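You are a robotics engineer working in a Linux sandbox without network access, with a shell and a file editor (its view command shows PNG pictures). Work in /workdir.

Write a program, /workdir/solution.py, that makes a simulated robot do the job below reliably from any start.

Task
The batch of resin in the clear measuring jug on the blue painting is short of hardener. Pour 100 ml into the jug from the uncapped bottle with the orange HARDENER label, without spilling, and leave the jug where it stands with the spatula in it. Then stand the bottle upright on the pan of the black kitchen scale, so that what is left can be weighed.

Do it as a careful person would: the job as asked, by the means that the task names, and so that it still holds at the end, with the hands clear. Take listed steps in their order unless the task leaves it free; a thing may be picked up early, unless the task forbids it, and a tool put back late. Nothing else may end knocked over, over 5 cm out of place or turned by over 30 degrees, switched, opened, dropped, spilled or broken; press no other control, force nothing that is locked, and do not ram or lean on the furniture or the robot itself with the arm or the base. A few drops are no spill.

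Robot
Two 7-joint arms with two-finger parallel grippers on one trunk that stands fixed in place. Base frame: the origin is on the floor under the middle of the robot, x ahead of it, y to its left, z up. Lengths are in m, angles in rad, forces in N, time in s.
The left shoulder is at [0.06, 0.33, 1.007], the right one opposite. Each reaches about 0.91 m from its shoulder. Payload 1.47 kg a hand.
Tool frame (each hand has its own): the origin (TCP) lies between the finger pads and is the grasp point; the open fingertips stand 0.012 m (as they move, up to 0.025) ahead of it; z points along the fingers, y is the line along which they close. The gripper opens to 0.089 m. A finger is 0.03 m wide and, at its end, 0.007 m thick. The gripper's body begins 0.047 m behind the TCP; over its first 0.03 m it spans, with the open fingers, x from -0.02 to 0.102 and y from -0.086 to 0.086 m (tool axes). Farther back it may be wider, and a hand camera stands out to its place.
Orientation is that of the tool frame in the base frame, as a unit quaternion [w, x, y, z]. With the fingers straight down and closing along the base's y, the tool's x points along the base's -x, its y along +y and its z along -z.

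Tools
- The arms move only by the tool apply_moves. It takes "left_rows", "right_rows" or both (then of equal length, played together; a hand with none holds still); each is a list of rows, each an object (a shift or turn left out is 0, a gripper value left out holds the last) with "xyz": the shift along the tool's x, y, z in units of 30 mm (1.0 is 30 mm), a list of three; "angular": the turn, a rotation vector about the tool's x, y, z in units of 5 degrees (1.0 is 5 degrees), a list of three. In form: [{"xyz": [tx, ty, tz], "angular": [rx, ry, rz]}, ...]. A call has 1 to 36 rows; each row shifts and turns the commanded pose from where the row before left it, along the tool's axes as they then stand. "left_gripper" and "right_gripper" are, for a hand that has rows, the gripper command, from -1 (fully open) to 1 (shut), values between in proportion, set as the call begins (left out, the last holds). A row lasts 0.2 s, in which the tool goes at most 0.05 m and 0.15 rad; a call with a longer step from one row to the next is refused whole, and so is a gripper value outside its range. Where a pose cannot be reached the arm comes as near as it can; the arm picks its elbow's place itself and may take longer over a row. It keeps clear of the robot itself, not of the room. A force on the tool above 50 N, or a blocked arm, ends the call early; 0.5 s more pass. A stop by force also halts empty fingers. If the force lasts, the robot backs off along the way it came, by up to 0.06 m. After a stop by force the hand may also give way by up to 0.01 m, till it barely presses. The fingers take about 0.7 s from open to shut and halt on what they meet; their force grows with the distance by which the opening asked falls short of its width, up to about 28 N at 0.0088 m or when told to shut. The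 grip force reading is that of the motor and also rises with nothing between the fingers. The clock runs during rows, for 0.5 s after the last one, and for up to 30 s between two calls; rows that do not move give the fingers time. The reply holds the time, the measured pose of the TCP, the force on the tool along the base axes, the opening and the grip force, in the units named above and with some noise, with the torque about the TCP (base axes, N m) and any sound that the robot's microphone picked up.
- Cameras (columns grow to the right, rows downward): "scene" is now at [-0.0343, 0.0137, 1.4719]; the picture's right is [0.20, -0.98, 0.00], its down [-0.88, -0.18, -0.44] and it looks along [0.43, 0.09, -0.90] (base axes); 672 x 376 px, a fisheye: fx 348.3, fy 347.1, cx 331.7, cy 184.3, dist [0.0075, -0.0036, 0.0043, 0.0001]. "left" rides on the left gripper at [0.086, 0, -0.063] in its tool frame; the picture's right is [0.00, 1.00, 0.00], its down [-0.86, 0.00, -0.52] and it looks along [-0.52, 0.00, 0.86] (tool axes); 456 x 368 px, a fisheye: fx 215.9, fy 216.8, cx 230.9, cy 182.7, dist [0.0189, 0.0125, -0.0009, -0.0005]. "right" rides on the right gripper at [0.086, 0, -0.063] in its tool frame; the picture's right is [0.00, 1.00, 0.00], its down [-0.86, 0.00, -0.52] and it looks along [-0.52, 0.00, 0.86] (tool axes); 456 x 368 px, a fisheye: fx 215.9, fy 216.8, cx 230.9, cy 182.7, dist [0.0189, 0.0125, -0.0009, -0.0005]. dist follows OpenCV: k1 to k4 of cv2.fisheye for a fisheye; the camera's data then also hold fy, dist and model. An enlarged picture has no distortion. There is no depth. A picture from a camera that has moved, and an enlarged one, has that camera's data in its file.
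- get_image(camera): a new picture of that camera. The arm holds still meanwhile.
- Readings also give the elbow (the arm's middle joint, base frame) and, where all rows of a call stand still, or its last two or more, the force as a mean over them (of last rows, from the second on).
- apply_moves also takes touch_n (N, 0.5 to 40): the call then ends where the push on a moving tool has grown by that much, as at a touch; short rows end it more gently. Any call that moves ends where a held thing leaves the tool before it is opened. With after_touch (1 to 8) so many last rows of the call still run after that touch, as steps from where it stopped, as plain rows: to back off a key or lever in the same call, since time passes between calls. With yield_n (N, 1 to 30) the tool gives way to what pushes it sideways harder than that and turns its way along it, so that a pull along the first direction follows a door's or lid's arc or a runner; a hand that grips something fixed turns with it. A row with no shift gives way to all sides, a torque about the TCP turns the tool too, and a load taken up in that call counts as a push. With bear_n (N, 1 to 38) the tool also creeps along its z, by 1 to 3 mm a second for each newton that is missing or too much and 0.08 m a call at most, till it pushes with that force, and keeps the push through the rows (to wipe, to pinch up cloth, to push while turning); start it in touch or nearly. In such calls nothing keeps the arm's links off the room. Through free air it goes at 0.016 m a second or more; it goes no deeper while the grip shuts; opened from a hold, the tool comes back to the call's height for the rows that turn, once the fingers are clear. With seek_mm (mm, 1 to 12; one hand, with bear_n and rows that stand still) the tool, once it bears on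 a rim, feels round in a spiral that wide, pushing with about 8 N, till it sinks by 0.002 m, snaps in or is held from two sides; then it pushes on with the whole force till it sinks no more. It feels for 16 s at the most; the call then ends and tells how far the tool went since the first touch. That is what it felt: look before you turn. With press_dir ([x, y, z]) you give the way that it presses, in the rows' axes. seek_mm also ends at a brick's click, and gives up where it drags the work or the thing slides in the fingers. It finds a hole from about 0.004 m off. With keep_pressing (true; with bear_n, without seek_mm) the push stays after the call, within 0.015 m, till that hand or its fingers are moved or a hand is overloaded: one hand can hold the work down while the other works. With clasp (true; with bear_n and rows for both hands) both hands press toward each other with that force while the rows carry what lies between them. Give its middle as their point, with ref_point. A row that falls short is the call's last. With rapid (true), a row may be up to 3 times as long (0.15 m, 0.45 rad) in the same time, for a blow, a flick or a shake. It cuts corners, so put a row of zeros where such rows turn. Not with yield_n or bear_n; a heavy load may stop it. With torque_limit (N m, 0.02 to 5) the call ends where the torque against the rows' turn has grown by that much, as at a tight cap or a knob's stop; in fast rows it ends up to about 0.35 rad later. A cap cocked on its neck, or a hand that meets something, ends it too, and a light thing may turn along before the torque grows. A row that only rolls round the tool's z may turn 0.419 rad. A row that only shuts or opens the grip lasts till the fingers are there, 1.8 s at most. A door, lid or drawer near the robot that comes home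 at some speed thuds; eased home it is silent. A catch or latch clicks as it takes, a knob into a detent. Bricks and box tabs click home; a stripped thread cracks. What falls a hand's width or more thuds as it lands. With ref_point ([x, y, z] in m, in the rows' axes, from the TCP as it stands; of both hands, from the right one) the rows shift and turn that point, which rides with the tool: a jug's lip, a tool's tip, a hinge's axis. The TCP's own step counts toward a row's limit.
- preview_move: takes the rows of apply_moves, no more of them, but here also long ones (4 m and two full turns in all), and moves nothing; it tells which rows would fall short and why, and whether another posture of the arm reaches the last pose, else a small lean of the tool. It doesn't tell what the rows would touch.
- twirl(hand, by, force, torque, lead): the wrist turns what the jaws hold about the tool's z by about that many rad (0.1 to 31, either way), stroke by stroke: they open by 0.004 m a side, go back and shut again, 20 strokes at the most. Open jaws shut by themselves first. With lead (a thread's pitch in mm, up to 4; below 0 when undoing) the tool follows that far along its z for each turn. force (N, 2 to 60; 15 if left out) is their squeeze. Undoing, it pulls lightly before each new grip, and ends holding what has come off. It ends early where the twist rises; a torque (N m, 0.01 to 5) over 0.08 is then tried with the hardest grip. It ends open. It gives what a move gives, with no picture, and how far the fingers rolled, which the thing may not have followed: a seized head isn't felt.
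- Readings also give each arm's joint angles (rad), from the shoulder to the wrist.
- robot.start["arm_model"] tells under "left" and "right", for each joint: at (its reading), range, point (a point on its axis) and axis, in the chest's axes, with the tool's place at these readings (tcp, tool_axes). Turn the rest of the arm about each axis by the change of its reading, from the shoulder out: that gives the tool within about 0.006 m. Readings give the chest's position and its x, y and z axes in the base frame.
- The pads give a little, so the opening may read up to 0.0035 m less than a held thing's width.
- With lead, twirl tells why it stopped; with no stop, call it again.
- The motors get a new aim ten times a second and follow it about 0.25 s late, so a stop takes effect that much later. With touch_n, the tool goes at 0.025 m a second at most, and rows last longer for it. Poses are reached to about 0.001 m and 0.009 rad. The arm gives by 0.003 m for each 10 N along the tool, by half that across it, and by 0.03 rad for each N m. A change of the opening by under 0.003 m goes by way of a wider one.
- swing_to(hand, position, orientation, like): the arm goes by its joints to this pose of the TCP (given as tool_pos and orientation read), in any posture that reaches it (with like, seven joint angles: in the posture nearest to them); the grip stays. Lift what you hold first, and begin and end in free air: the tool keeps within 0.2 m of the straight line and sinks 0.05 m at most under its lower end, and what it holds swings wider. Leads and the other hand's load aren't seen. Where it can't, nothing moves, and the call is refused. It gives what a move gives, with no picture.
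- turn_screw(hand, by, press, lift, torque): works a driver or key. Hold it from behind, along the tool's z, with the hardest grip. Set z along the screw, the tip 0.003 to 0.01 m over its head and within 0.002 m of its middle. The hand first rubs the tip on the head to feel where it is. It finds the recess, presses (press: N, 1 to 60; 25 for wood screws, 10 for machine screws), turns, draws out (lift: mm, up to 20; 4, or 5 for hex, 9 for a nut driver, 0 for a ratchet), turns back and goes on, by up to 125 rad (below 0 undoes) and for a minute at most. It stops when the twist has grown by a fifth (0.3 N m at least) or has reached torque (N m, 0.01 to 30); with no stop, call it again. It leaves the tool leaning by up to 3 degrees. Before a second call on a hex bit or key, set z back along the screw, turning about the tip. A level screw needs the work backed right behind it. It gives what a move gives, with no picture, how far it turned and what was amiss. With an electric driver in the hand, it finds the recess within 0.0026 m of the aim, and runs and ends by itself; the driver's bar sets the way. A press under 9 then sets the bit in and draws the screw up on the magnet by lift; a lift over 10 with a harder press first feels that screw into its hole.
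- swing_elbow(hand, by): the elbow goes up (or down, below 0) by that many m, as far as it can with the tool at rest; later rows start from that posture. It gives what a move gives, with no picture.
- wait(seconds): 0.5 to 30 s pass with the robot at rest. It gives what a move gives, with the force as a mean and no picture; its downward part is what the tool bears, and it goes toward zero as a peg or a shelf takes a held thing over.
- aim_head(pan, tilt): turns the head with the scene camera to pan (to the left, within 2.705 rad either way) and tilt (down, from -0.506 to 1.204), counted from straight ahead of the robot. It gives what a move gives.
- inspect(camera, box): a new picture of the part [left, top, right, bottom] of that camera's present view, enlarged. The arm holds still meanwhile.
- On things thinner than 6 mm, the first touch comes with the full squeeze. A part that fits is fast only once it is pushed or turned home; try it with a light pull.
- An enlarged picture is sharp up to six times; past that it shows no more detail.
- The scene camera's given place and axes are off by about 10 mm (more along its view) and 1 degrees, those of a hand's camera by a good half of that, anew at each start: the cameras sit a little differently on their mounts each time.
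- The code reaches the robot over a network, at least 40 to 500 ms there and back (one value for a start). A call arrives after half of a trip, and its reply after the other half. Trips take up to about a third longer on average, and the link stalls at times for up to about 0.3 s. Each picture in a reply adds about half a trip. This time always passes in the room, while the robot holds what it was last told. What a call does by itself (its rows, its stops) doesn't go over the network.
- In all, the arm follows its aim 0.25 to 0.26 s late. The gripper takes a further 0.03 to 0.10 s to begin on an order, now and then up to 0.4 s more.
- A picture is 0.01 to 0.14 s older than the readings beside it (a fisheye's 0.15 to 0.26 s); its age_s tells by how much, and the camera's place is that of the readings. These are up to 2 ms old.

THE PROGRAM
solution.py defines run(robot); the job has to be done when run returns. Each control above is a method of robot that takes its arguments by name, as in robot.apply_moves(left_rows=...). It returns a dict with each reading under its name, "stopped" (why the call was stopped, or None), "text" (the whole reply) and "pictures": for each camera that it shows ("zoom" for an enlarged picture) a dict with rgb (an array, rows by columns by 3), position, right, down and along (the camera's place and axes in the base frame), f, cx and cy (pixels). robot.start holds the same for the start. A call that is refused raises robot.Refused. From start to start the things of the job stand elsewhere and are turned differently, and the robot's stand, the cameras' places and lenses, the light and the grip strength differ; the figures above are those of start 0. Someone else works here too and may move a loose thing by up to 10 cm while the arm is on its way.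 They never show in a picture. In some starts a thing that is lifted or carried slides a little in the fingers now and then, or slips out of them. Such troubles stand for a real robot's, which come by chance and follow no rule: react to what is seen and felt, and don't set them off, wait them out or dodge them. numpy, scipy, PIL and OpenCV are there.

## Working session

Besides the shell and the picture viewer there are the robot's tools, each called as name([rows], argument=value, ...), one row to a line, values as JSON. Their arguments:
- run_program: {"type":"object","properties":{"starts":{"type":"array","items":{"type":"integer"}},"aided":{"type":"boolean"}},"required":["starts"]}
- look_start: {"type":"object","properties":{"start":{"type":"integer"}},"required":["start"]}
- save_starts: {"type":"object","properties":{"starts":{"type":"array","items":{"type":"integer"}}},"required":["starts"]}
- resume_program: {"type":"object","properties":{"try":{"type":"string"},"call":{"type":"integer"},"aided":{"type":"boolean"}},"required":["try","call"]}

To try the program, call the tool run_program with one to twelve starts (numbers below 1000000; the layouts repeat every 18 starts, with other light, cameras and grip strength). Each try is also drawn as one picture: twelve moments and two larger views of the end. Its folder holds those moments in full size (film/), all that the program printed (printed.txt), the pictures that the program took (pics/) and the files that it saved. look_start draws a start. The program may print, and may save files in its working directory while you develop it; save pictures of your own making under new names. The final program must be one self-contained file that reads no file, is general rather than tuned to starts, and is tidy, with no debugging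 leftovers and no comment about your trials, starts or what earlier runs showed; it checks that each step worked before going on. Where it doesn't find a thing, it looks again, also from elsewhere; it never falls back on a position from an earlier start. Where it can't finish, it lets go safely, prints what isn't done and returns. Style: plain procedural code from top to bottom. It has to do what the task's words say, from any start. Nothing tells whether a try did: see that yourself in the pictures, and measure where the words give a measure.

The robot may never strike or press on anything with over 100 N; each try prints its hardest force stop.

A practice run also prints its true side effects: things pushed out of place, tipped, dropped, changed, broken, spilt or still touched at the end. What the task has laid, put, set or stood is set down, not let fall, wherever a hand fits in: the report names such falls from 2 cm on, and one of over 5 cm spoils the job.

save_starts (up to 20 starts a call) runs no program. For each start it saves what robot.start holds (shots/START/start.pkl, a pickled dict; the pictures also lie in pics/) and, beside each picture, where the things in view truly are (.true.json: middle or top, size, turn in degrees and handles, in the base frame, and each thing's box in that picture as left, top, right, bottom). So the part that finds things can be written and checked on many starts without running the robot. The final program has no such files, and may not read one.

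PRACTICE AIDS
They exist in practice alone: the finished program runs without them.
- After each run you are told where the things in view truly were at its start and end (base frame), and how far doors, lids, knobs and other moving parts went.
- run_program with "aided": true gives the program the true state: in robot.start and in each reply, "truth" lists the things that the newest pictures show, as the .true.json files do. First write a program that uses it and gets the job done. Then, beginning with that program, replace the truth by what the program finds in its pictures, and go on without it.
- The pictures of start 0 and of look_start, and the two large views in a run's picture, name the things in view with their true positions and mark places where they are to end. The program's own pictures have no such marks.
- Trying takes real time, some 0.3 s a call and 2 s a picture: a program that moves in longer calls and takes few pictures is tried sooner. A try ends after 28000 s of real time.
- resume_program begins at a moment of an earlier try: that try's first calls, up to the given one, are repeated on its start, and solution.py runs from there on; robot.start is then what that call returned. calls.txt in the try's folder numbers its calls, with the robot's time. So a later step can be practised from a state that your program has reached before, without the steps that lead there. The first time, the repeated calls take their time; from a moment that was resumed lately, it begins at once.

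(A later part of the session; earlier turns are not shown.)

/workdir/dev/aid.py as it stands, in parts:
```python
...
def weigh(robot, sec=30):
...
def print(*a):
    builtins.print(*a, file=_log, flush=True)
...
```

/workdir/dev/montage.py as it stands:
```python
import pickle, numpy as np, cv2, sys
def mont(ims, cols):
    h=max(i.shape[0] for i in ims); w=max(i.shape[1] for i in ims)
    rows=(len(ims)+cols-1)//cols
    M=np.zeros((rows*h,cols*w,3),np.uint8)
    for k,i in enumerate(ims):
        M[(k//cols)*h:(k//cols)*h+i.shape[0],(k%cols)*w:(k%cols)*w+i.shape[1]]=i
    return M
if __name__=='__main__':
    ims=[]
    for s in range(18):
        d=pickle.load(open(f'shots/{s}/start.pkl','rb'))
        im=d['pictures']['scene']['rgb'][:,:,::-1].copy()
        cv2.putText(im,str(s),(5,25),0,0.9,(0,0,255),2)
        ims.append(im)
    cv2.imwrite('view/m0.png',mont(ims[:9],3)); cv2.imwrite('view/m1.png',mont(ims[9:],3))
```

```bash
cd /workdir && cat dev/e7.py && cat runs/012_start5/calls.txt && cat runs/012_start5/log.txt | head -80
```

```text
def config(p,h,yaw,az,tilt,lip):
    u=np.array([math.cos(az),math.sin(az),0]); Q=Rot.from_rotvec(np.cross([0,0,1],u)*tilt).as_matrix()
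    R=Q@side_R(yaw,p); foot=lip-Q@(np.array([0,0,.183])+.016*u); tcp=foot+Q@[0,0,h]
    return tcp,R
def run(robot):
    S.r = robot.start
    T = truth(S.r)
    b = np.array(T["hardener bottle"]["centre"]); b[2] = 0.86
    j = np.array(T["measuring jug"]["centre"]) + [0, -.026, 0]; sc = np.array(T["kitchen scale pan"]["top"])
    go(robot, "right", [0.3, -0.38, 1.3])
    robot.aim_head(pan=0.55, tilt=0.7)
    sp = robot.get_image(camera="scene")["pictures"]["scene"]
    zoom(robot, sp, "scene", j, 60)
    p = d(30); h = .107
    gy = math.atan2(b[1] - .1, b[0]); R = side_R(gy, p); g = b + [0, 0, h]; f = np.array([math.cos(gy), math.sin(gy), 0])
    pre = g - .06 * f + [0, 0, .09]
    S.r = robot.swing_to(hand="left", position=list(pre + [0, 0, .1]), orientation=quat(R), like=[0.8, -0.2, 0, 2.2, -1.8, 0.6, 2.1])
    go(robot, "left", pre); robot.get_image(camera="left")
    go(robot, "left", g, touch_n=4)
    S.r = robot.apply_moves(left_rows=[{}] * 5, left_gripper=1 - 2 * .057 / .089)
    inhand(robot, "shut")
    go(robot, "left", g + [0, 0, .13], step=.008)
    inhand(robot, "lift")
    pyaw, az = d(15), d(85); u = np.array([math.cos(az), math.sin(az), 0])
    st = (np.r_[j[:2], 1.12] - .17 * u, side_R(pyaw, p))
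    go(robot, "left", *st, step=.015, turn=.05)
    inhand(robot, "stage")
    zoom(robot, sp, "scene", j, 90)
    w0 = (weigh(robot) + weigh(robot)) / 2
    lip = np.r_[j[:2], 1.079] + [-.02, -.025, .055]
    go(robot, "left", *config(p, h, pyaw, az, d(60), lip - .04 * u + [0, 0, .03]), step=.008, turn=.04)
    for tilt in (72, 76, 77, 78, 79, 80, 81, 82, 83, 84, 85):
        go(robot, "left", *config(p, h, pyaw, az, d(tilt), lip), step=.005, turn=.01)
        inhand(robot, tilt)
        if tilt in (72, 80, 82): zoom(robot, sp, "scene", lip - [0, 0, .05], 70)
        ws = [w0 - weigh(robot, s) for s in (5, 10, 20)]
        print("POUR", tilt, np.array(ws))
        if ws[-1] > .92: break
    go(robot, "left", *config(p, h, pyaw, az, d(70), lip), step=.005, turn=.04)
    go(robot, "left", *config(p, h, pyaw, az, d(60), lip - .04 * u + [0, 0, .03]), step=.008, turn=.04)
    go(robot, "left", *st, step=.008, turn=.04)
    print("POUR end", w0 - weigh(robot), w0 - weigh(robot), w0)
    sy = math.atan2(sc[1] - .1, sc[0]); Rs = side_R(sy, p)
    go(robot, "left", sc + [0, 0, h + .11], Rs, step=.015, turn=.05)
    inhand(robot, "over")
    zoom(robot, sp, "scene", j, 60)
    go(robot, "left", sc + [0, 0, h + .04], Rs, step=.01)
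    go(robot, "left", sc + [0, 0, h - .02], Rs, step=.002, touch_n=3)
    inhand(robot, "down")
    S.r = robot.apply_moves(left_rows=[{}] * 5, left_gripper=-1)
    q = pose_of(S.r, "left")[0]; f = np.array([math.cos(sy), math.sin(sy), 0])
    go(robot, "left", q - .07 * f + [0, 0, .07], step=.01)
    go(robot, "left", q - .2 * f + [0, 0, .15], step=.02)
    robot.aim_head(pan=-0.6, tilt=0.9)
    sp = robot.get_image(camera="scene")["pictures"]["scene"]
    zoom(robot, sp, "scene", sc, 70)
1 2.5 s apply_moves
2 3.9 s aim_head
3 4.2 s get_image
4 4.6 s inspect
5 9.8 s swing_to
6 11.4 s apply_moves
7 11.7 s get_image
8 16.9 s apply_moves
9 19.0 s apply_moves
10 19.3 s get_image
11 23.6 s apply_moves
12 23.9 s get_image
13 28.4 s apply_moves
14 28.6 s get_image
15 29.0 s inspect
16 59.9 s wait
17 90.7 s wait
18 96.8 s apply_moves
19 102.0 s apply_moves
20 102.3 s get_image
21 102.7 s inspect
22 108.6 s wait
23 119.4 s wait
24 140.2 s wait
25 142.3 s apply_moves
26 142.7 s get_image
27 148.6 s wait
28 159.3 s wait
29 180.1 s wait
30 181.5 s apply_moves
31 181.7 s get_image
32 187.6 s wait
33 198.4 s wait
34 219.2 s wait
35 220.7 s apply_moves
36 220.9 s get_image
37 226.8 s wait
38 237.6 s wait
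39 258.4 s wait
40 259.6 s apply_moves
41 259.8 s get_image
42 265.7 s wait
43 276.5 s wait
44 297.2 s wait
45 298.4 s apply_moves
46 298.7 s get_image
47 299.1 s inspect
48 305.0 s wait
49 315.8 s wait
50 336.6 s wait
51 338.0 s apply_moves
52 338.2 s get_image
53 344.2 s wait
54 354.9 s wait
55 375.7 s wait
56 377.1 s apply_moves
57 377.4 s get_image
58 377.8 s inspect
59 383.9 s wait
60 394.7 s wait
61 415.4 s wait
62 416.6 s apply_moves
63 416.9 s get_image
64 422.9 s wait
65 433.6 s wait
66 454.4 s wait
67 455.6 s apply_moves
68 455.8 s get_image
69 461.7 s wait
70 472.5 s wait
71 493.4 s wait
72 494.7 s apply_moves
73 495.0 s get_image
74 500.9 s wait
75 511.7 s wait
76 532.4 s wait
77 534.6 s apply_moves
78 536.6 s apply_moves
79 542.8 s apply_moves
80 573.5 s wait
81 604.3 s wait
82 612.2 s apply_moves
83 612.6 s get_image
84 613.0 s inspect
85 615.5 s apply_moves
86 621.0 s apply_moves
87 621.3 s get_image
88 623.4 s apply_moves
89 626.1 s apply_moves
90 628.5 s apply_moves
91 630.5 s aim_head
92 630.8 s get_image
93 631.2 s inspect
go right [ 0.3  -0.38  1.3 ] err [ 0.0008  0.0001 -0.0008] [0.002 0.    0.002] [0.827, -0.559, -0.464, 1.412, -0.298, 2.218, -2.901] t 2.5
go left [ 0.5026 -0.0517  1.057 ] err [-0.0001  0.0002 -0.0005] [ 0.0006 -0.0028 -0.0018] [1.105, -0.073, -0.337, 2.185, -1.525, 0.422, 1.747] t 11.4
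go left [ 0.56  -0.069  0.967] err [-0.0002 -0.0005  0.0009] [0.0011 0.0026 0.0028] [1.094, 0.262, -0.433, 1.998, -1.857, 0.283, 2.157] t 16.9
HAND shut ([0.1, 0.3, -16.2], 0.86, 0, 92.0) 0.068 27.8 [0.7, 1.0, -0.3] 19.0 [] None
go left [ 0.56  -0.069  1.097] err [ 0.0004  0.0003 -0.0007] [-0.0005  0.0018 -0.0028] [1.07, 0.061, -0.382, 1.976, -1.272, 0.344, 1.477] t 23.6
HAND lift ([0.6, -0.3, -16.3], 0.988, 0, 92.0) 0.068 27.8 [0.0, -0.8, -3.9] 23.6 [] None
go left [0.5262 0.1956 1.12  ] err [ 0.0001  0.0003 -0.001 ] [-0.0023  0.0013 -0.0013] [0.972, -0.503, -0.401, 2.386, -1.363, 0.867, 1.59] t 28.4
HAND stage ([0.7, -0.9, -16.0], 1.011, 0, 124.0) 0.068 28.1 [0.6, 0.0, -3.6] 28.4 [] None
weigh [0.04, 0.05, -3.69] [0.03, 0.0, -0.01] 0.068 28.3 t 59.9
weigh [0.03, -0.01, -3.62] [0.03, -0.01, -0.02] 0.068 28.0 t 90.7
go left [0.5111 0.2266 1.1399] err [-0.0004  0.0006  0.0004] [ 0.0017 -0.0011  0.004 ] [1.031, -0.873, -0.801, 2.534, -1.066, 0.347, 1.766] t 96.8
go left [0.5143 0.2631 1.1257] err [-0.0003  0.0002 -0.0003] [-0.0021  0.0036  0.0035] [1.058, -0.998, -0.995, 2.587, -1.04, 0.237, 1.71] t 102.0
HAND 72 ([-1.0, -15.3, -5.4], 1.046, 72, 154.0) 0.068 28.5 [-0.4, 0.3, -3.5] 102.0 [] None
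weigh [-0.01, 0.05, -3.7] [0.15, -0.01, -0.04] 0.068 27.8 t 108.6
weigh [0.04, -0.07, -3.65] [0.13, -0.05, 0.0] 0.068 28.2 t 119.4
weigh [0.06, -0.03, -3.62] [0.13, -0.02, 0.0] 0.068 27.6 t 140.2
POUR 72 [-0.045  0.005  0.035]
go left [0.5142 0.2627 1.1311] err [-0.0001 -0.0003 -0.0005] [ 0.0031 -0.001  -0.0054] [1.08, -1.028, -1.018, 2.587, -1.012, 0.22, 1.707] t 142.3
HAND 76 ([-1.1, -16.4, -3.6], 1.057, 76, 158.0) 0.068 27.2 [0.2, -0.2, -3.6] 142.3 [] None
weigh [-0.05, 0.03, -3.71] [0.15, -0.03, -0.02] 0.068 28.0 t 148.6
weigh [-0.02, -0.03, -3.67] [0.11, -0.02, -0.05] 0.068 28.2 t 159.3
weigh [0.01, -0.01, -3.68] [0.15, -0.02, -0.01] 0.068 27.7 t 180.1
POUR 76 [-0.055 -0.015 -0.025]
go left [0.5142 0.2626 1.1325] err [-0.      0.0004  0.    ] [ 0.0004  0.0053 -0.001 ] [1.08, -1.03, -1.019, 2.585, -1.002, 0.218, 1.716] t 181.5
HAND 77 ([-1.2, -16.0, -3.5], 1.061, 77, 160.0) 0.068 27.8 [-0.4, 0.2, -3.8] 181.5 [] None
weigh [-0.09, 0.15, -3.91] [0.16, 0.0, -0.02] 0.068 27.6 t 187.6
weigh [0.07, -0.02, -3.68] [0.13, -0.07, 0.0] 0.068 28.2 t 198.4
weigh [-0.03, -0.06, -3.68] [0.15, -0.01, 0.0] 0.068 27.5 t 219.2
POUR 77 [-0.255 -0.025 -0.025]
go left [0.5142 0.2626 1.1338] err [ 0.0004 -0.0003  0.0007] [-0.0068 -0.0045  0.0058] [1.075, -1.021, -1.023, 2.59, -1.004, 0.187, 1.735] t 220.7
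HAND 78 ([-0.6, -16.3, -3.5], 1.065, 79, 161.0) 0.068 28.0 [0.2, 0.3, -4.0] 220.7 [] None
weigh [-0.03, -0.02, -3.76] [0.15, 0.0, 0.03] 0.068 27.5 t 226.8
weigh [0.04, -0.04, -3.67] [0.16, -0.01, 0.0] 0.068 27.6 t 237.6
weigh [0.01, 0.04, -3.67] [0.19, 0.0, 0.02] 0.068 28.6 t 258.4
POUR 78 [-0.105 -0.015 -0.015]
go left [0.5142 0.2626 1.1352] err [-0.      0.0005  0.0005] [-0.0023  0.0003 -0.0036] [1.087, -1.044, -1.03, 2.587, -0.99, 0.204, 1.719] t 259.6
HAND 79 ([-1.2, -16.1, -3.7], 1.067, 79, 162.0) 0.068 27.7 [0.6, -0.1, -3.7] 259.6 [] None
weigh [-0.04, -0.04, -3.67] [0.15, 0.0, 0.03] 0.068 28.2 t 265.7
weigh [-0.06, -0.02, -3.76] [0.14, -0.02, -0.01] 0.068 28.0 t 276.5
weigh [0.0, -0.02, -3.68] [0.14, -0.01, 0.0] 0.068 27.8 t 297.2
POUR 79 [-0.015 -0.105 -0.025]
go left [0.5142 0.2627 1.1366] err [-0.     -0.0002 -0.0004] [ 0.0015  0.004  -0.0001] [1.091, -1.045, -1.031, 2.587, -0.983, 0.201, 1.723] t 298.4
HAND 80 ([-1.2, -16.5, -3.2], 1.069, 80, 163.0) 0.068 28.2 [0.0, -0.7, -3.7] 298.4 [] None
weigh [0.01, -0.02, -3.67] [0.14, -0.01, 0.03] 0.068 28.2 t 305.0
weigh [-0.03, -0.04, -3.71] [0.14, -0.02, 0.02] 0.068 27.9 t 315.8
weigh [0.01, 0.07, -3.68] [0.11, -0.01, 0.01] 0.068 27.8 t 336.6
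POUR 80 [-0.015 -0.055 -0.025]
go left [0.5142 0.2627 1.1379] err [ 0.0011 -0.0013 -0.0006] [ 0.0026 -0.0013 -0.0011] [1.094, -1.04, -1.038, 2.588, -0.983, 0.18, 1.731] t 338.0
HAND 81 ([-1.3, -16.4, -2.3], 1.072, 81, 164.0) 0.068 28.4 [-0.4, 0.6, -4.2] 338.0 [] None
weigh [0.0, -0.01, -3.62] [0.15, -0.01, 0.0] 0.068 28.1 t 344.2
weigh [0.03, 0.01, -3.72] [0.16, -0.01, 0.01] 0.068 27.6 t 354.9
weigh [-0.09, -0.03, -3.67] [0.17, 0.0, -0.01] 0.068 27.7 t 375.7
POUR 81 [ 0.035 -0.065 -0.015]
go left [0.5142 0.2628 1.1393] err [-0.0006  0.0001  0.0003] [-0.0048 -0.001   0.0052] [1.096, -1.063, -1.045, 2.59, -1.011, 0.183, 1.766] t 377.1
HAND 82 ([-1.6, -15.9, -1.6], 1.077, 82, 166.0) 0.068 27.9 [0.7, -0.5, -3.5] 377.1 [] None
weigh [0.0, 0.03, -3.58] [0.16, 0.0, 0.01] 0.068 28.0 t 383.9
weigh [0.04, 0.05, -3.58] [0.12, -0.01, 0.02] 0.068 28.4 t 394.7
weigh [0.05, 0.0, -3.55] [0.1, -0.01, -0.01] 0.068 27.7 t 415.4
POUR 82 [0.075 0.075 0.105]
go left [0.5143 0.2629 1.1406] err [ 0.0005  0.0004 -0.0005] [ 0.      0.0005 -0.004 ] [1.114, -1.08, -1.056, 2.585, -0.998, 0.194, 1.751] t 416.6
HAND 83 ([-1.8, -16.3, -2.1], 1.079, 83, 166.0) 0.068 27.5 [-0.2, -0.1, -3.6] 416.6 [] None
weigh [-0.01, -0.03, -3.63] [0.12, -0.02, 0.01] 0.068 28.0 t 422.9
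weigh [-0.04, 0.09, -3.58] [0.12, -0.03, 0.0] 0.068 27.8 t 433.6
weigh [-0.04, -0.01, -3.63] [0.12, -0.02, 0.0] 0.068 27.7 t 454.4
POUR 83 [0.025 0.075 0.025]
go left [0.5143 0.263  1.142 ] err [-0.0003  0.0002 -0.0002] [ 0.0023 -0.0007  0.005 ] [1.103, -1.07, -1.052, 2.59, -0.998, 0.173, 1.768] t 455.6
HAND 84 ([-1.0, -16.2, -1.8], 1.082, 84, 168.0) 0.068 28.3 [0.1, -0.2, -3.3] 455.6 [] None
weigh [-0.04, 0.0, -3.59] [0.13, -0.03, -0.03] 0.068 27.6 t 461.7
weigh [-0.02, 0.02, -3.51] [0.13, -0.01, -0.03] 0.068 28.0 t 472.5
weigh [-0.11, -0.04, -3.57] [0.13, -0.04, 0.03] 0.068 28.5 t 493.4
POUR 84 [0.065 0.145 0.085]
go left [0.5143 0.2632 1.1433] err [-0.0001 -0.0004  0.0009] [-0.0029  0.0017 -0.0024] [1.117, -1.087, -1.059, 2.585, -0.983, 0.182, 1.761] t 494.7
HAND 85 ([-1.2, -16.8, -1.2], 1.086, 85, 169.0) 0.068 27.9 [0.7, 0.4, -2.6] 494.7 [] None
weigh [-0.03, 0.05, -3.53] [0.14, -0.04, -0.02] 0.068 28.4 t 500.9
weigh [-0.05, 0.08, -3.6] [0.13, -0.01, -0.03] 0.068 28.0 t 511.7
weigh [0.02, -0.07, -3.56] [0.12, -0.06, 0.01] 0.068 28.1 t 532.4
POUR 85 [0.125 0.055 0.095]
go left [0.5143 0.2634 1.123 ] err [ 0.0002 -0.      0.0003] [-0.005  -0.0002 -0.0034] [1.058, -0.993, -0.991, 2.585, -1.047, 0.248, 1.693] t 534.6
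go left [0.5111 0.2266 1.1399] err [-0.0005  0.0001  0.0001] [-0.0024 -0.0008 -0.0034] [1.04, -0.88, -0.812, 2.536, -1.07, 0.346, 1.761] t 536.6
go left [0.5262 0.1956 1.12  ] err [-0.0002  0.0021 -0.0009] [ 0.0044 -0.0023 -0.0001] [0.951, -0.503, -0.387, 2.391, -1.367, 0.862, 1.588] t 542.8
```

resume_program(try="runs/012_start5", call=21, aided=true)

```text
start 5: the program ran to its end; ended at 281 s after 62 calls; force stops 0; side effects: none; picture: runs/013_start5/film.png
truly, at the start (base frame, m): hardener bottle middle [0.56, -0.069, 0.951], turned 92.0 degrees; measuring jug middle [0.541, 0.391, 1.009], turned -90.0 degrees; kitchen scale pan top [0.538, -0.32, 0.878], turned -90.0 degrees; mixing cup middle [0.45, -0.15, 0.906], turned -90.0 degrees; stand cup middle [0.449, 0.177, 0.89], turned -70.0 degrees; silicone spatula middle [0.576, 0.362, 1.048], turned -106.0 degrees
truly, at the end (base frame, m): hardener bottle middle [0.539, -0.32, 0.969], turned 69.0 degrees; measuring jug middle [0.541, 0.391, 1.009], turned -90.0 degrees; kitchen scale pan top [0.538, -0.32, 0.878], turned -90.0 degrees; mixing cup middle [0.45, -0.15, 0.906], turned -90.0 degrees; kitchen scale tare button middle [0.434, -0.375, 0.879], slid to -0.0 (shut 0.0, open 0.002); kitchen scale middle [0.52, -0.32, 0.869], turned -90.0 degrees; lid middle [0.52, -0.5, 1.038], turned -115.0 degrees; notched spreader middle [0.471, 0.004, 0.861], turned -98.0 degrees; lid middle [0.42, -0.45, 0.868], turned -90.0 degrees; resin bottle middle [0.52, -0.5, 0.951], turned -115.0 degrees; mixing cup middle [0.67, -0.05, 0.906], turned -90.0 degrees; microfibre cloth middle [0.714, -0.178, 0.863], its own corners [[0.653, -0.113, 0.863], [0.651, -0.233, 0.866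], [0.771, -0.242, 0.863], [0.773, -0.121, 0.863]], 100% lying open
truly, parts that move: kitchen scale tare button slides from 0 (shut) to 2 (open) mm: -0 at the start, -0 to -0 on the way, -0 at the end; fourth drawer slides from 0 (shut) to 360 (open) mm: 0 at the start, 0 to 0 on the way, 0 at the end; alcohol spray bottle trigger turns from 0 (shut) to 20 (open) degrees: -0 at the start, -0 to -0 on the way, -0 at the end; dial turns from 0 (shut) to 355 (open) degrees: 0 at the start, 0 to 0 on the way, 0 at the end; heat gun switch slides from 0 (shut) to 12 (open) mm: 0 at the start, 0 to 0 on the way, 0 at the end; fifth drawer slides from 0 (shut) to 360 (open) mm: 0 at the start, 0 to 0 on the way, 0 at the end
```

```bash
cd /workdir && grep -v "^go" runs/013_start5/log.txt; cat runs/013_start5/calls.txt | tr '\n' ';'; ls runs/013_start5/pics | grep png; cat dev/mv.py
```

```text
weigh [-0.07, -0.04, -3.66] [0.15, 0.01, 0.02] 0.0681 27.9 t 110.4
weigh [0.02, 0.13, -3.53] [0.12, -0.01, -0.02] 0.0681 28.4 t 113.1
weigh [0.08, -0.24, -3.53] [0.13, -0.04, 0.01] 0.0681 28.0 t 115.9
POUR 80 [0.   0.13 0.13] real 99.67878437042236
weigh [0.02, -0.22, -3.77] [0.12, -0.04, 0.01] 0.0681 28.0 t 121.1
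weigh [0.14, 0.06, -3.62] [0.13, -0.03, 0.0] 0.0681 28.2 t 123.8
weigh [-0.12, -0.09, -3.65] [0.14, -0.02, -0.02] 0.0681 28.3 t 126.6
POUR 82 [-0.11  0.04  0.01] real 32.09418773651123
weigh [-0.01, -0.01, -3.76] [0.15, 0.0, -0.04] 0.0681 27.9 t 131.8
weigh [0.0, -0.11, -3.68] [0.16, 0.03, -0.02] 0.0681 27.9 t 134.6
weigh [0.06, -0.08, -3.45] [0.12, -0.01, -0.02] 0.0681 27.8 t 137.3
POUR 84 [-0.1  -0.02  0.21] real 30.32799196243286
weigh [0.16, -0.11, -3.19] [0.1, 0.03, 0.0] 0.0681 27.7 t 142.5
weigh [-0.04, 0.05, -3.12] [0.11, -0.02, -0.02] 0.0681 27.9 t 145.3
weigh [-0.03, -0.22, -3.02] [0.11, -0.02, -0.02] 0.0681 28.1 t 148.1
POUR 86 [0.47 0.54 0.64] real 165.56483030319214
weigh [-0.25, 0.11, -2.86] [0.09, 0.02, 0.0] 0.0681 27.3 t 153.3
weigh [-0.04, -0.07, -3.14] [0.11, 0.0, 0.01] 0.0681 27.7 t 156.0
weigh [-0.01, -0.07, -3.04] [0.08, -0.01, 0.01] 0.0681 27.0 t 158.8
POUR 88 [0.8  0.52 0.62] real 49.80071783065796
weigh [-0.01, -0.07, -3.33] [0.1, 0.01, 0.0] 0.0681 27.4 t 164.0
weigh [-0.02, 0.04, -3.04] [0.1, -0.03, -0.02] 0.0681 27.8 t 166.8
weigh [-0.09, 0.03, -2.99] [0.09, -0.04, 0.03] 0.0681 27.6 t 169.5
POUR 90 [0.33 0.62 0.67] real 30.453097820281982
weigh [-0.03, 0.08, -2.57] [0.06, 0.01, 0.0] 0.0681 27.8 t 174.7
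weigh [0.09, 0.03, -2.08] [0.06, 0.04, 0.01] 0.0681 28.2 t 177.4
weigh [0.08, 0.05, -2.21] [0.04, 0.02, 0.0] 0.0681 27.8 t 180.2
POUR 92 [1.09 1.58 1.45] real 122.61345076560974
weigh [-0.02, -0.05, -2.14] [0.03, 0.01, -0.02] 0.0681 27.9 t 222.8
weigh [0.02, 0.0, -2.13] [-0.01, 0.0, 0.01] 0.0681 27.8 t 253.5
POUR end 1.52 1.5300000000000002 3.66 76.46051859855652
HAND over ([-0.3, -0.8, -17.4], 0.987, 0, 71.0) 0.0681 28.4 [0.3, -0.6, -1.7] 261.3 [] None
STOP stopped in row 22 (left hand): the force on the tool changed by as much as was asked; the commanded pose now lies on the row's line, as far along as the tool got
HAND down ([-0.3, 0.1, -16.2], 0.878, 0, 70.0) 0.0681 27.6 [-0.2, 0.0, -0.4] 269.6 [] stopped in row 22 (left hand): the force on the tool changed by as much as was asked; the commanded pose now lies on the row's line, as far along as the tool got
1 2.5 s apply_moves;2 3.9 s aim_head;3 4.2 s get_image;4 4.6 s inspect;5 9.8 s swing_to;6 11.4 s apply_moves;7 11.7 s get_image;8 16.9 s apply_moves;9 19.0 s apply_moves;10 19.3 s get_image;11 23.6 s apply_moves;12 23.9 s get_image;13 28.4 s apply_moves;14 28.6 s get_image;15 29.0 s inspect;16 59.9 s wait;17 90.7 s wait;18 96.8 s apply_moves;19 102.0 s apply_moves;20 102.3 s get_image;21 102.7 s inspect;22 103.1 s get_image;23 103.5 s inspect;24 107.2 s apply_moves;25 107.5 s get_image;26 110.4 s wait;27 113.1 s wait;28 115.9 s wait;29 116.2 s inspect;30 117.9 s apply_moves;31 118.2 s get_image;32 121.1 s wait;33 123.8 s wait;34 126.6 s wait;35 126.8 s inspect;36 128.6 s apply_moves;37 128.8 s get_image;38 131.8 s wait;39 134.6 s wait;40 137.3 s wait;41 137.6 s inspect;42 139.3 s apply_moves;43 139.6 s get_image;44 142.5 s wait;45 145.3 s wait;46 148.1 s wait;47 148.3 s inspect;48 150.1 s apply_moves;49 150.4 s get_image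;50 153.3 s wait;51 156.0 s wait;52 158.8 s wait;53 159.1 s inspect;54 160.8 s apply_moves;55 161.1 s get_image;56 164.0 s wait;57 166.8 s wait;58 169.5 s wait;59 169.8 s inspect;60 171.5 s apply_moves;61 171.8 s get_image;62 174.7 s wait;63 177.4 s wait;64 180.2 s wait;65 180.5 s inspect;66 183.4 s apply_moves;67 185.4 s apply_moves;68 191.6 s apply_moves;69 191.8 s inspect;70 222.8 s wait;71 253.5 s wait;72 261.3 s apply_moves;73 261.6 s get_image;74 262.0 s inspect;75 264.5 s apply_moves;76 269.6 s apply_moves;77 269.9 s get_image;78 272.2 s apply_moves;79 275.2 s apply_moves;80 277.7 s apply_moves;81 279.8 s aim_head;82 280.0 s get_image;83 280.4 s inspect;030_zoom.png
031_scene.png
032_zoom.png
034_left.png
039_zoom.png
042_left.png
047_zoom.png
049_left.png
054_zoom.png
056_left.png
061_zoom.png
064_left.png
069_zoom.png
071_left.png
076_zoom.png
078_left.png
083_zoom.png
088_zoom.png
094_left.png
095_zoom.png
099_left.png
104_scene.png
105_zoom.png
import sys, cv2, numpy as np
sys.path.insert(0,'/workdir/dev')
from montage import mont
out=sys.argv[1]; cols=int(sys.argv[2]); sc=float(sys.argv[3])
ims=[]
for f in sys.argv[4:]:
    im=cv2.imread(f)
    if sc!=1: im=cv2.resize(im,None,fx=sc,fy=sc,interpolation=cv2.INTER_AREA if sc<1 else cv2.INTER_CUBIC)
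    ims.append(im)
cv2.imwrite(out,mont(ims,cols))
```

```bash
cd /workdir/runs/013_start5/pics && python3 /workdir/dev/mv.py /workdir/view/a.png 3 0.9 032_zoom.png 039_zoom.png 047_zoom.png 054_zoom.png 061_zoom.png 069_zoom.png 076_zoom.png 083_zoom.png 088_zoom.png 095_zoom.png && python3 /workdir/dev/mv.py /workdir/view/b.png 4 1 034_left.png 042_left.png 049_left.png 056_left.png 064_left.png 071_left.png 078_left.png 094_left.png
```

```text
(no output)
```

View /workdir/view/a.png

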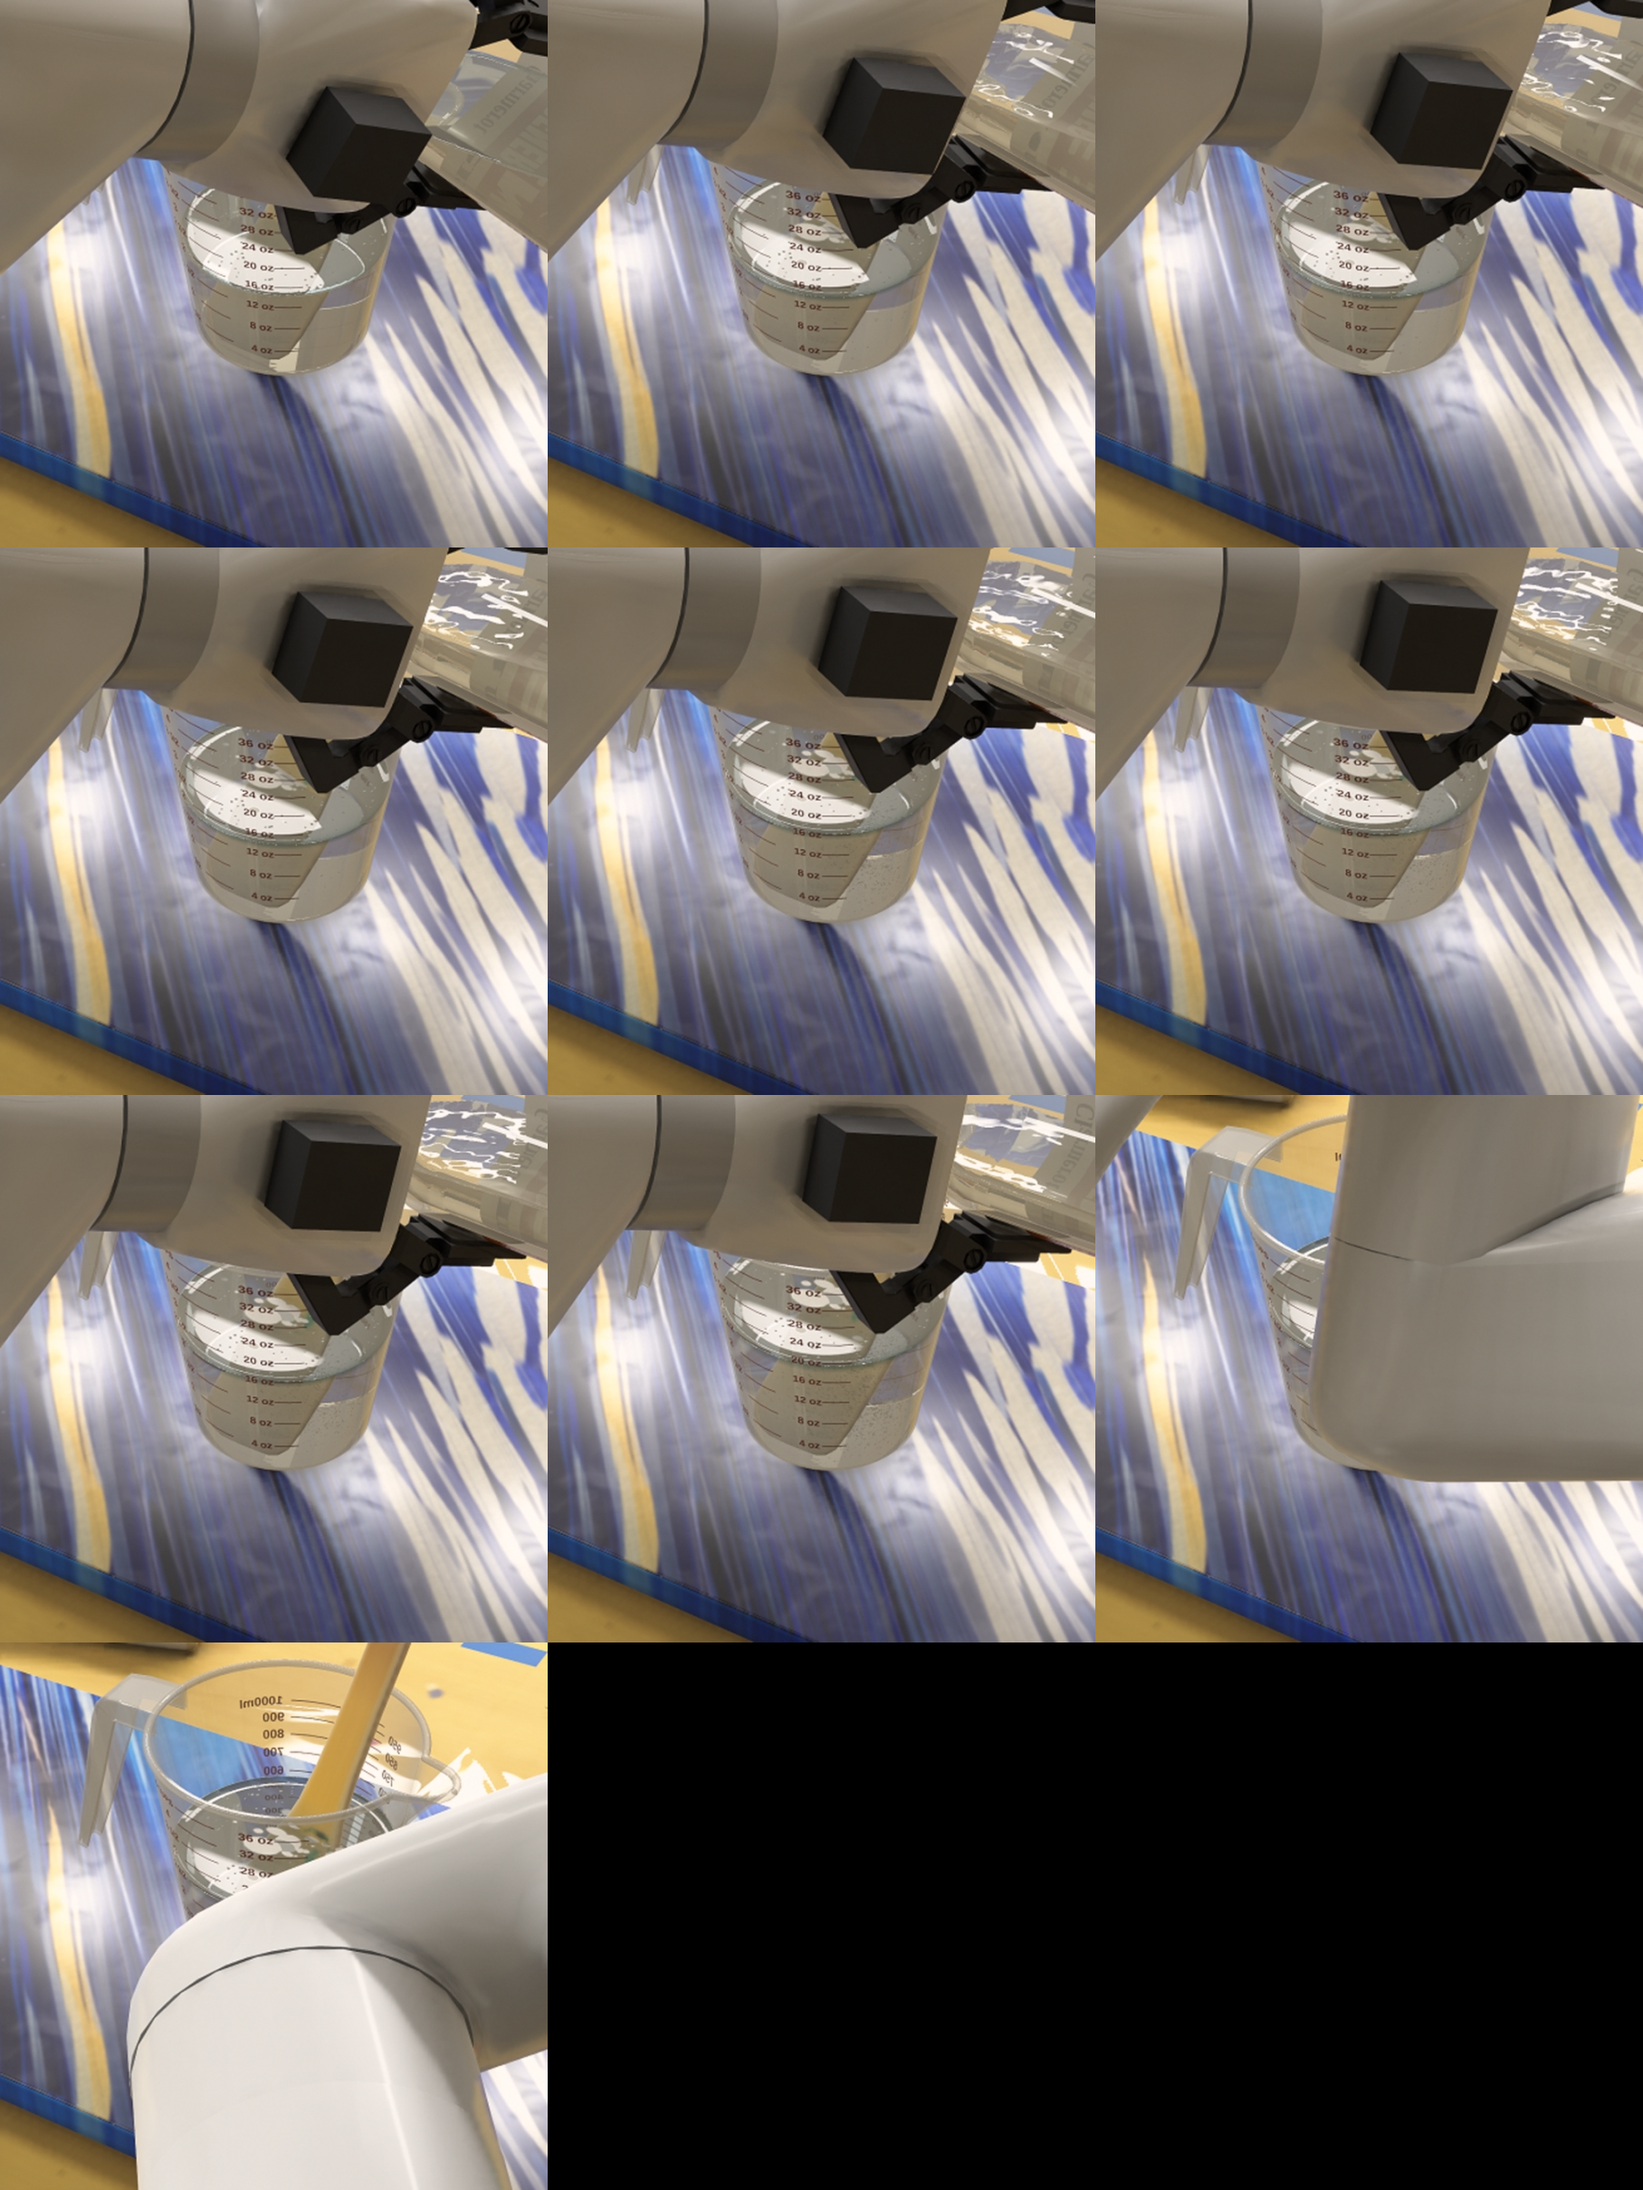

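View /workdir/view/b.png

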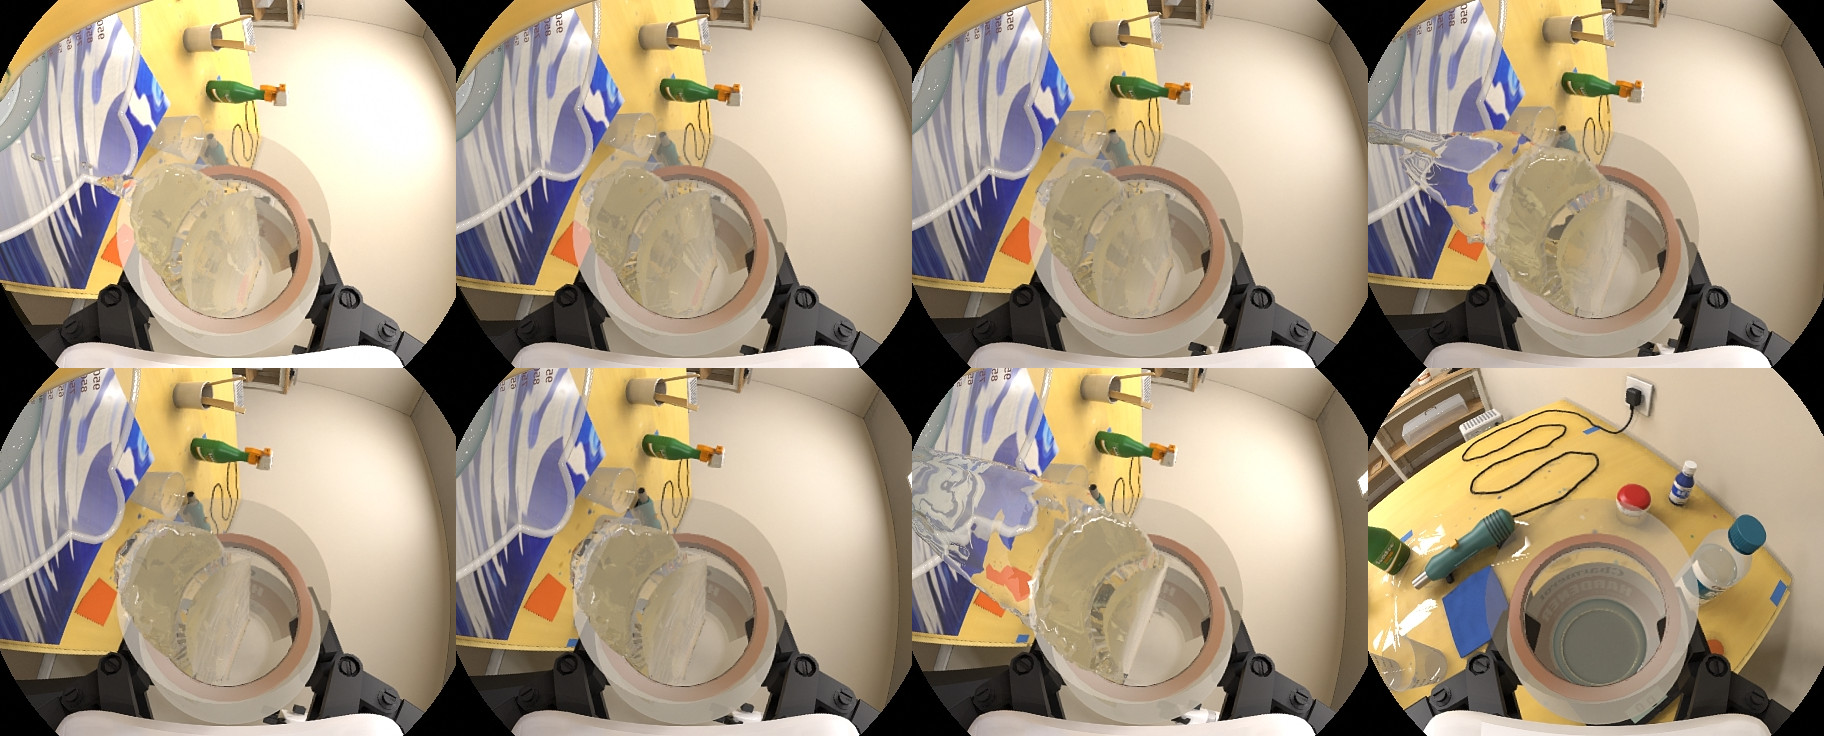

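View /workdir/runs/013_start5/pics/105_zoom.png

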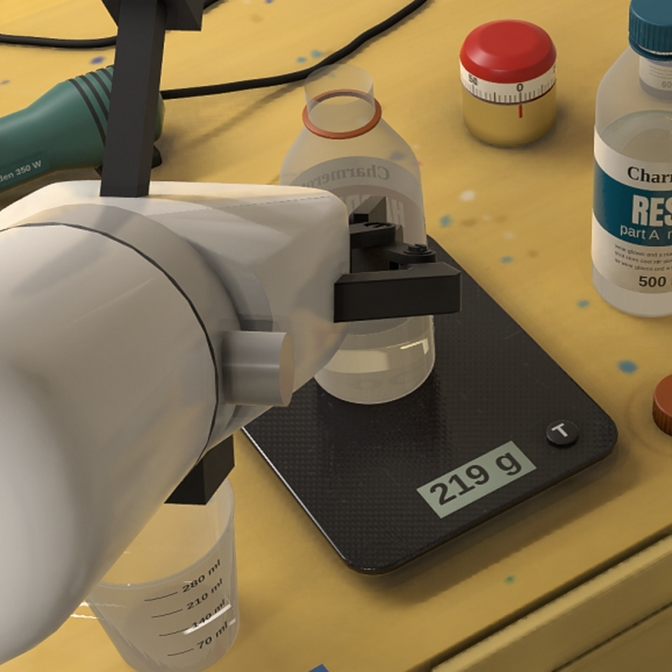

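```bash
cd /workdir
cd runs/013_start5/pics && python3 - <<'E'
import cv2, numpy as np
fs=['032','039','054','061','069','076','083']
ims=[cv2.resize(cv2.imread(f+'_zoom.png')[300:470,270:420],None,fx=3,fy=3,interpolation=cv2.INTER_CUBIC) for f in fs]
ims.append(np.zeros_like(ims[0]))
cv2.imwrite('/workdir/view/a.png',np.vstack([np.hstack(ims[:4]),np.hstack(ims[4:])]))
print(cv2.imread('032_zoom.png').shape)
E
cat 032_zoom.json
```

```text
(672, 672, 3)
{"position": [-0.0197, 0.0505, 1.5063], "right": [0.5233, -0.8522, 0.0], "down": [-0.55, -0.3377, -0.7639], "along": [0.6509, 0.3997, -0.6454], "f": 2063.2, "cx": 267.2, "cy": 343.7, "age_s": 0.223}
```

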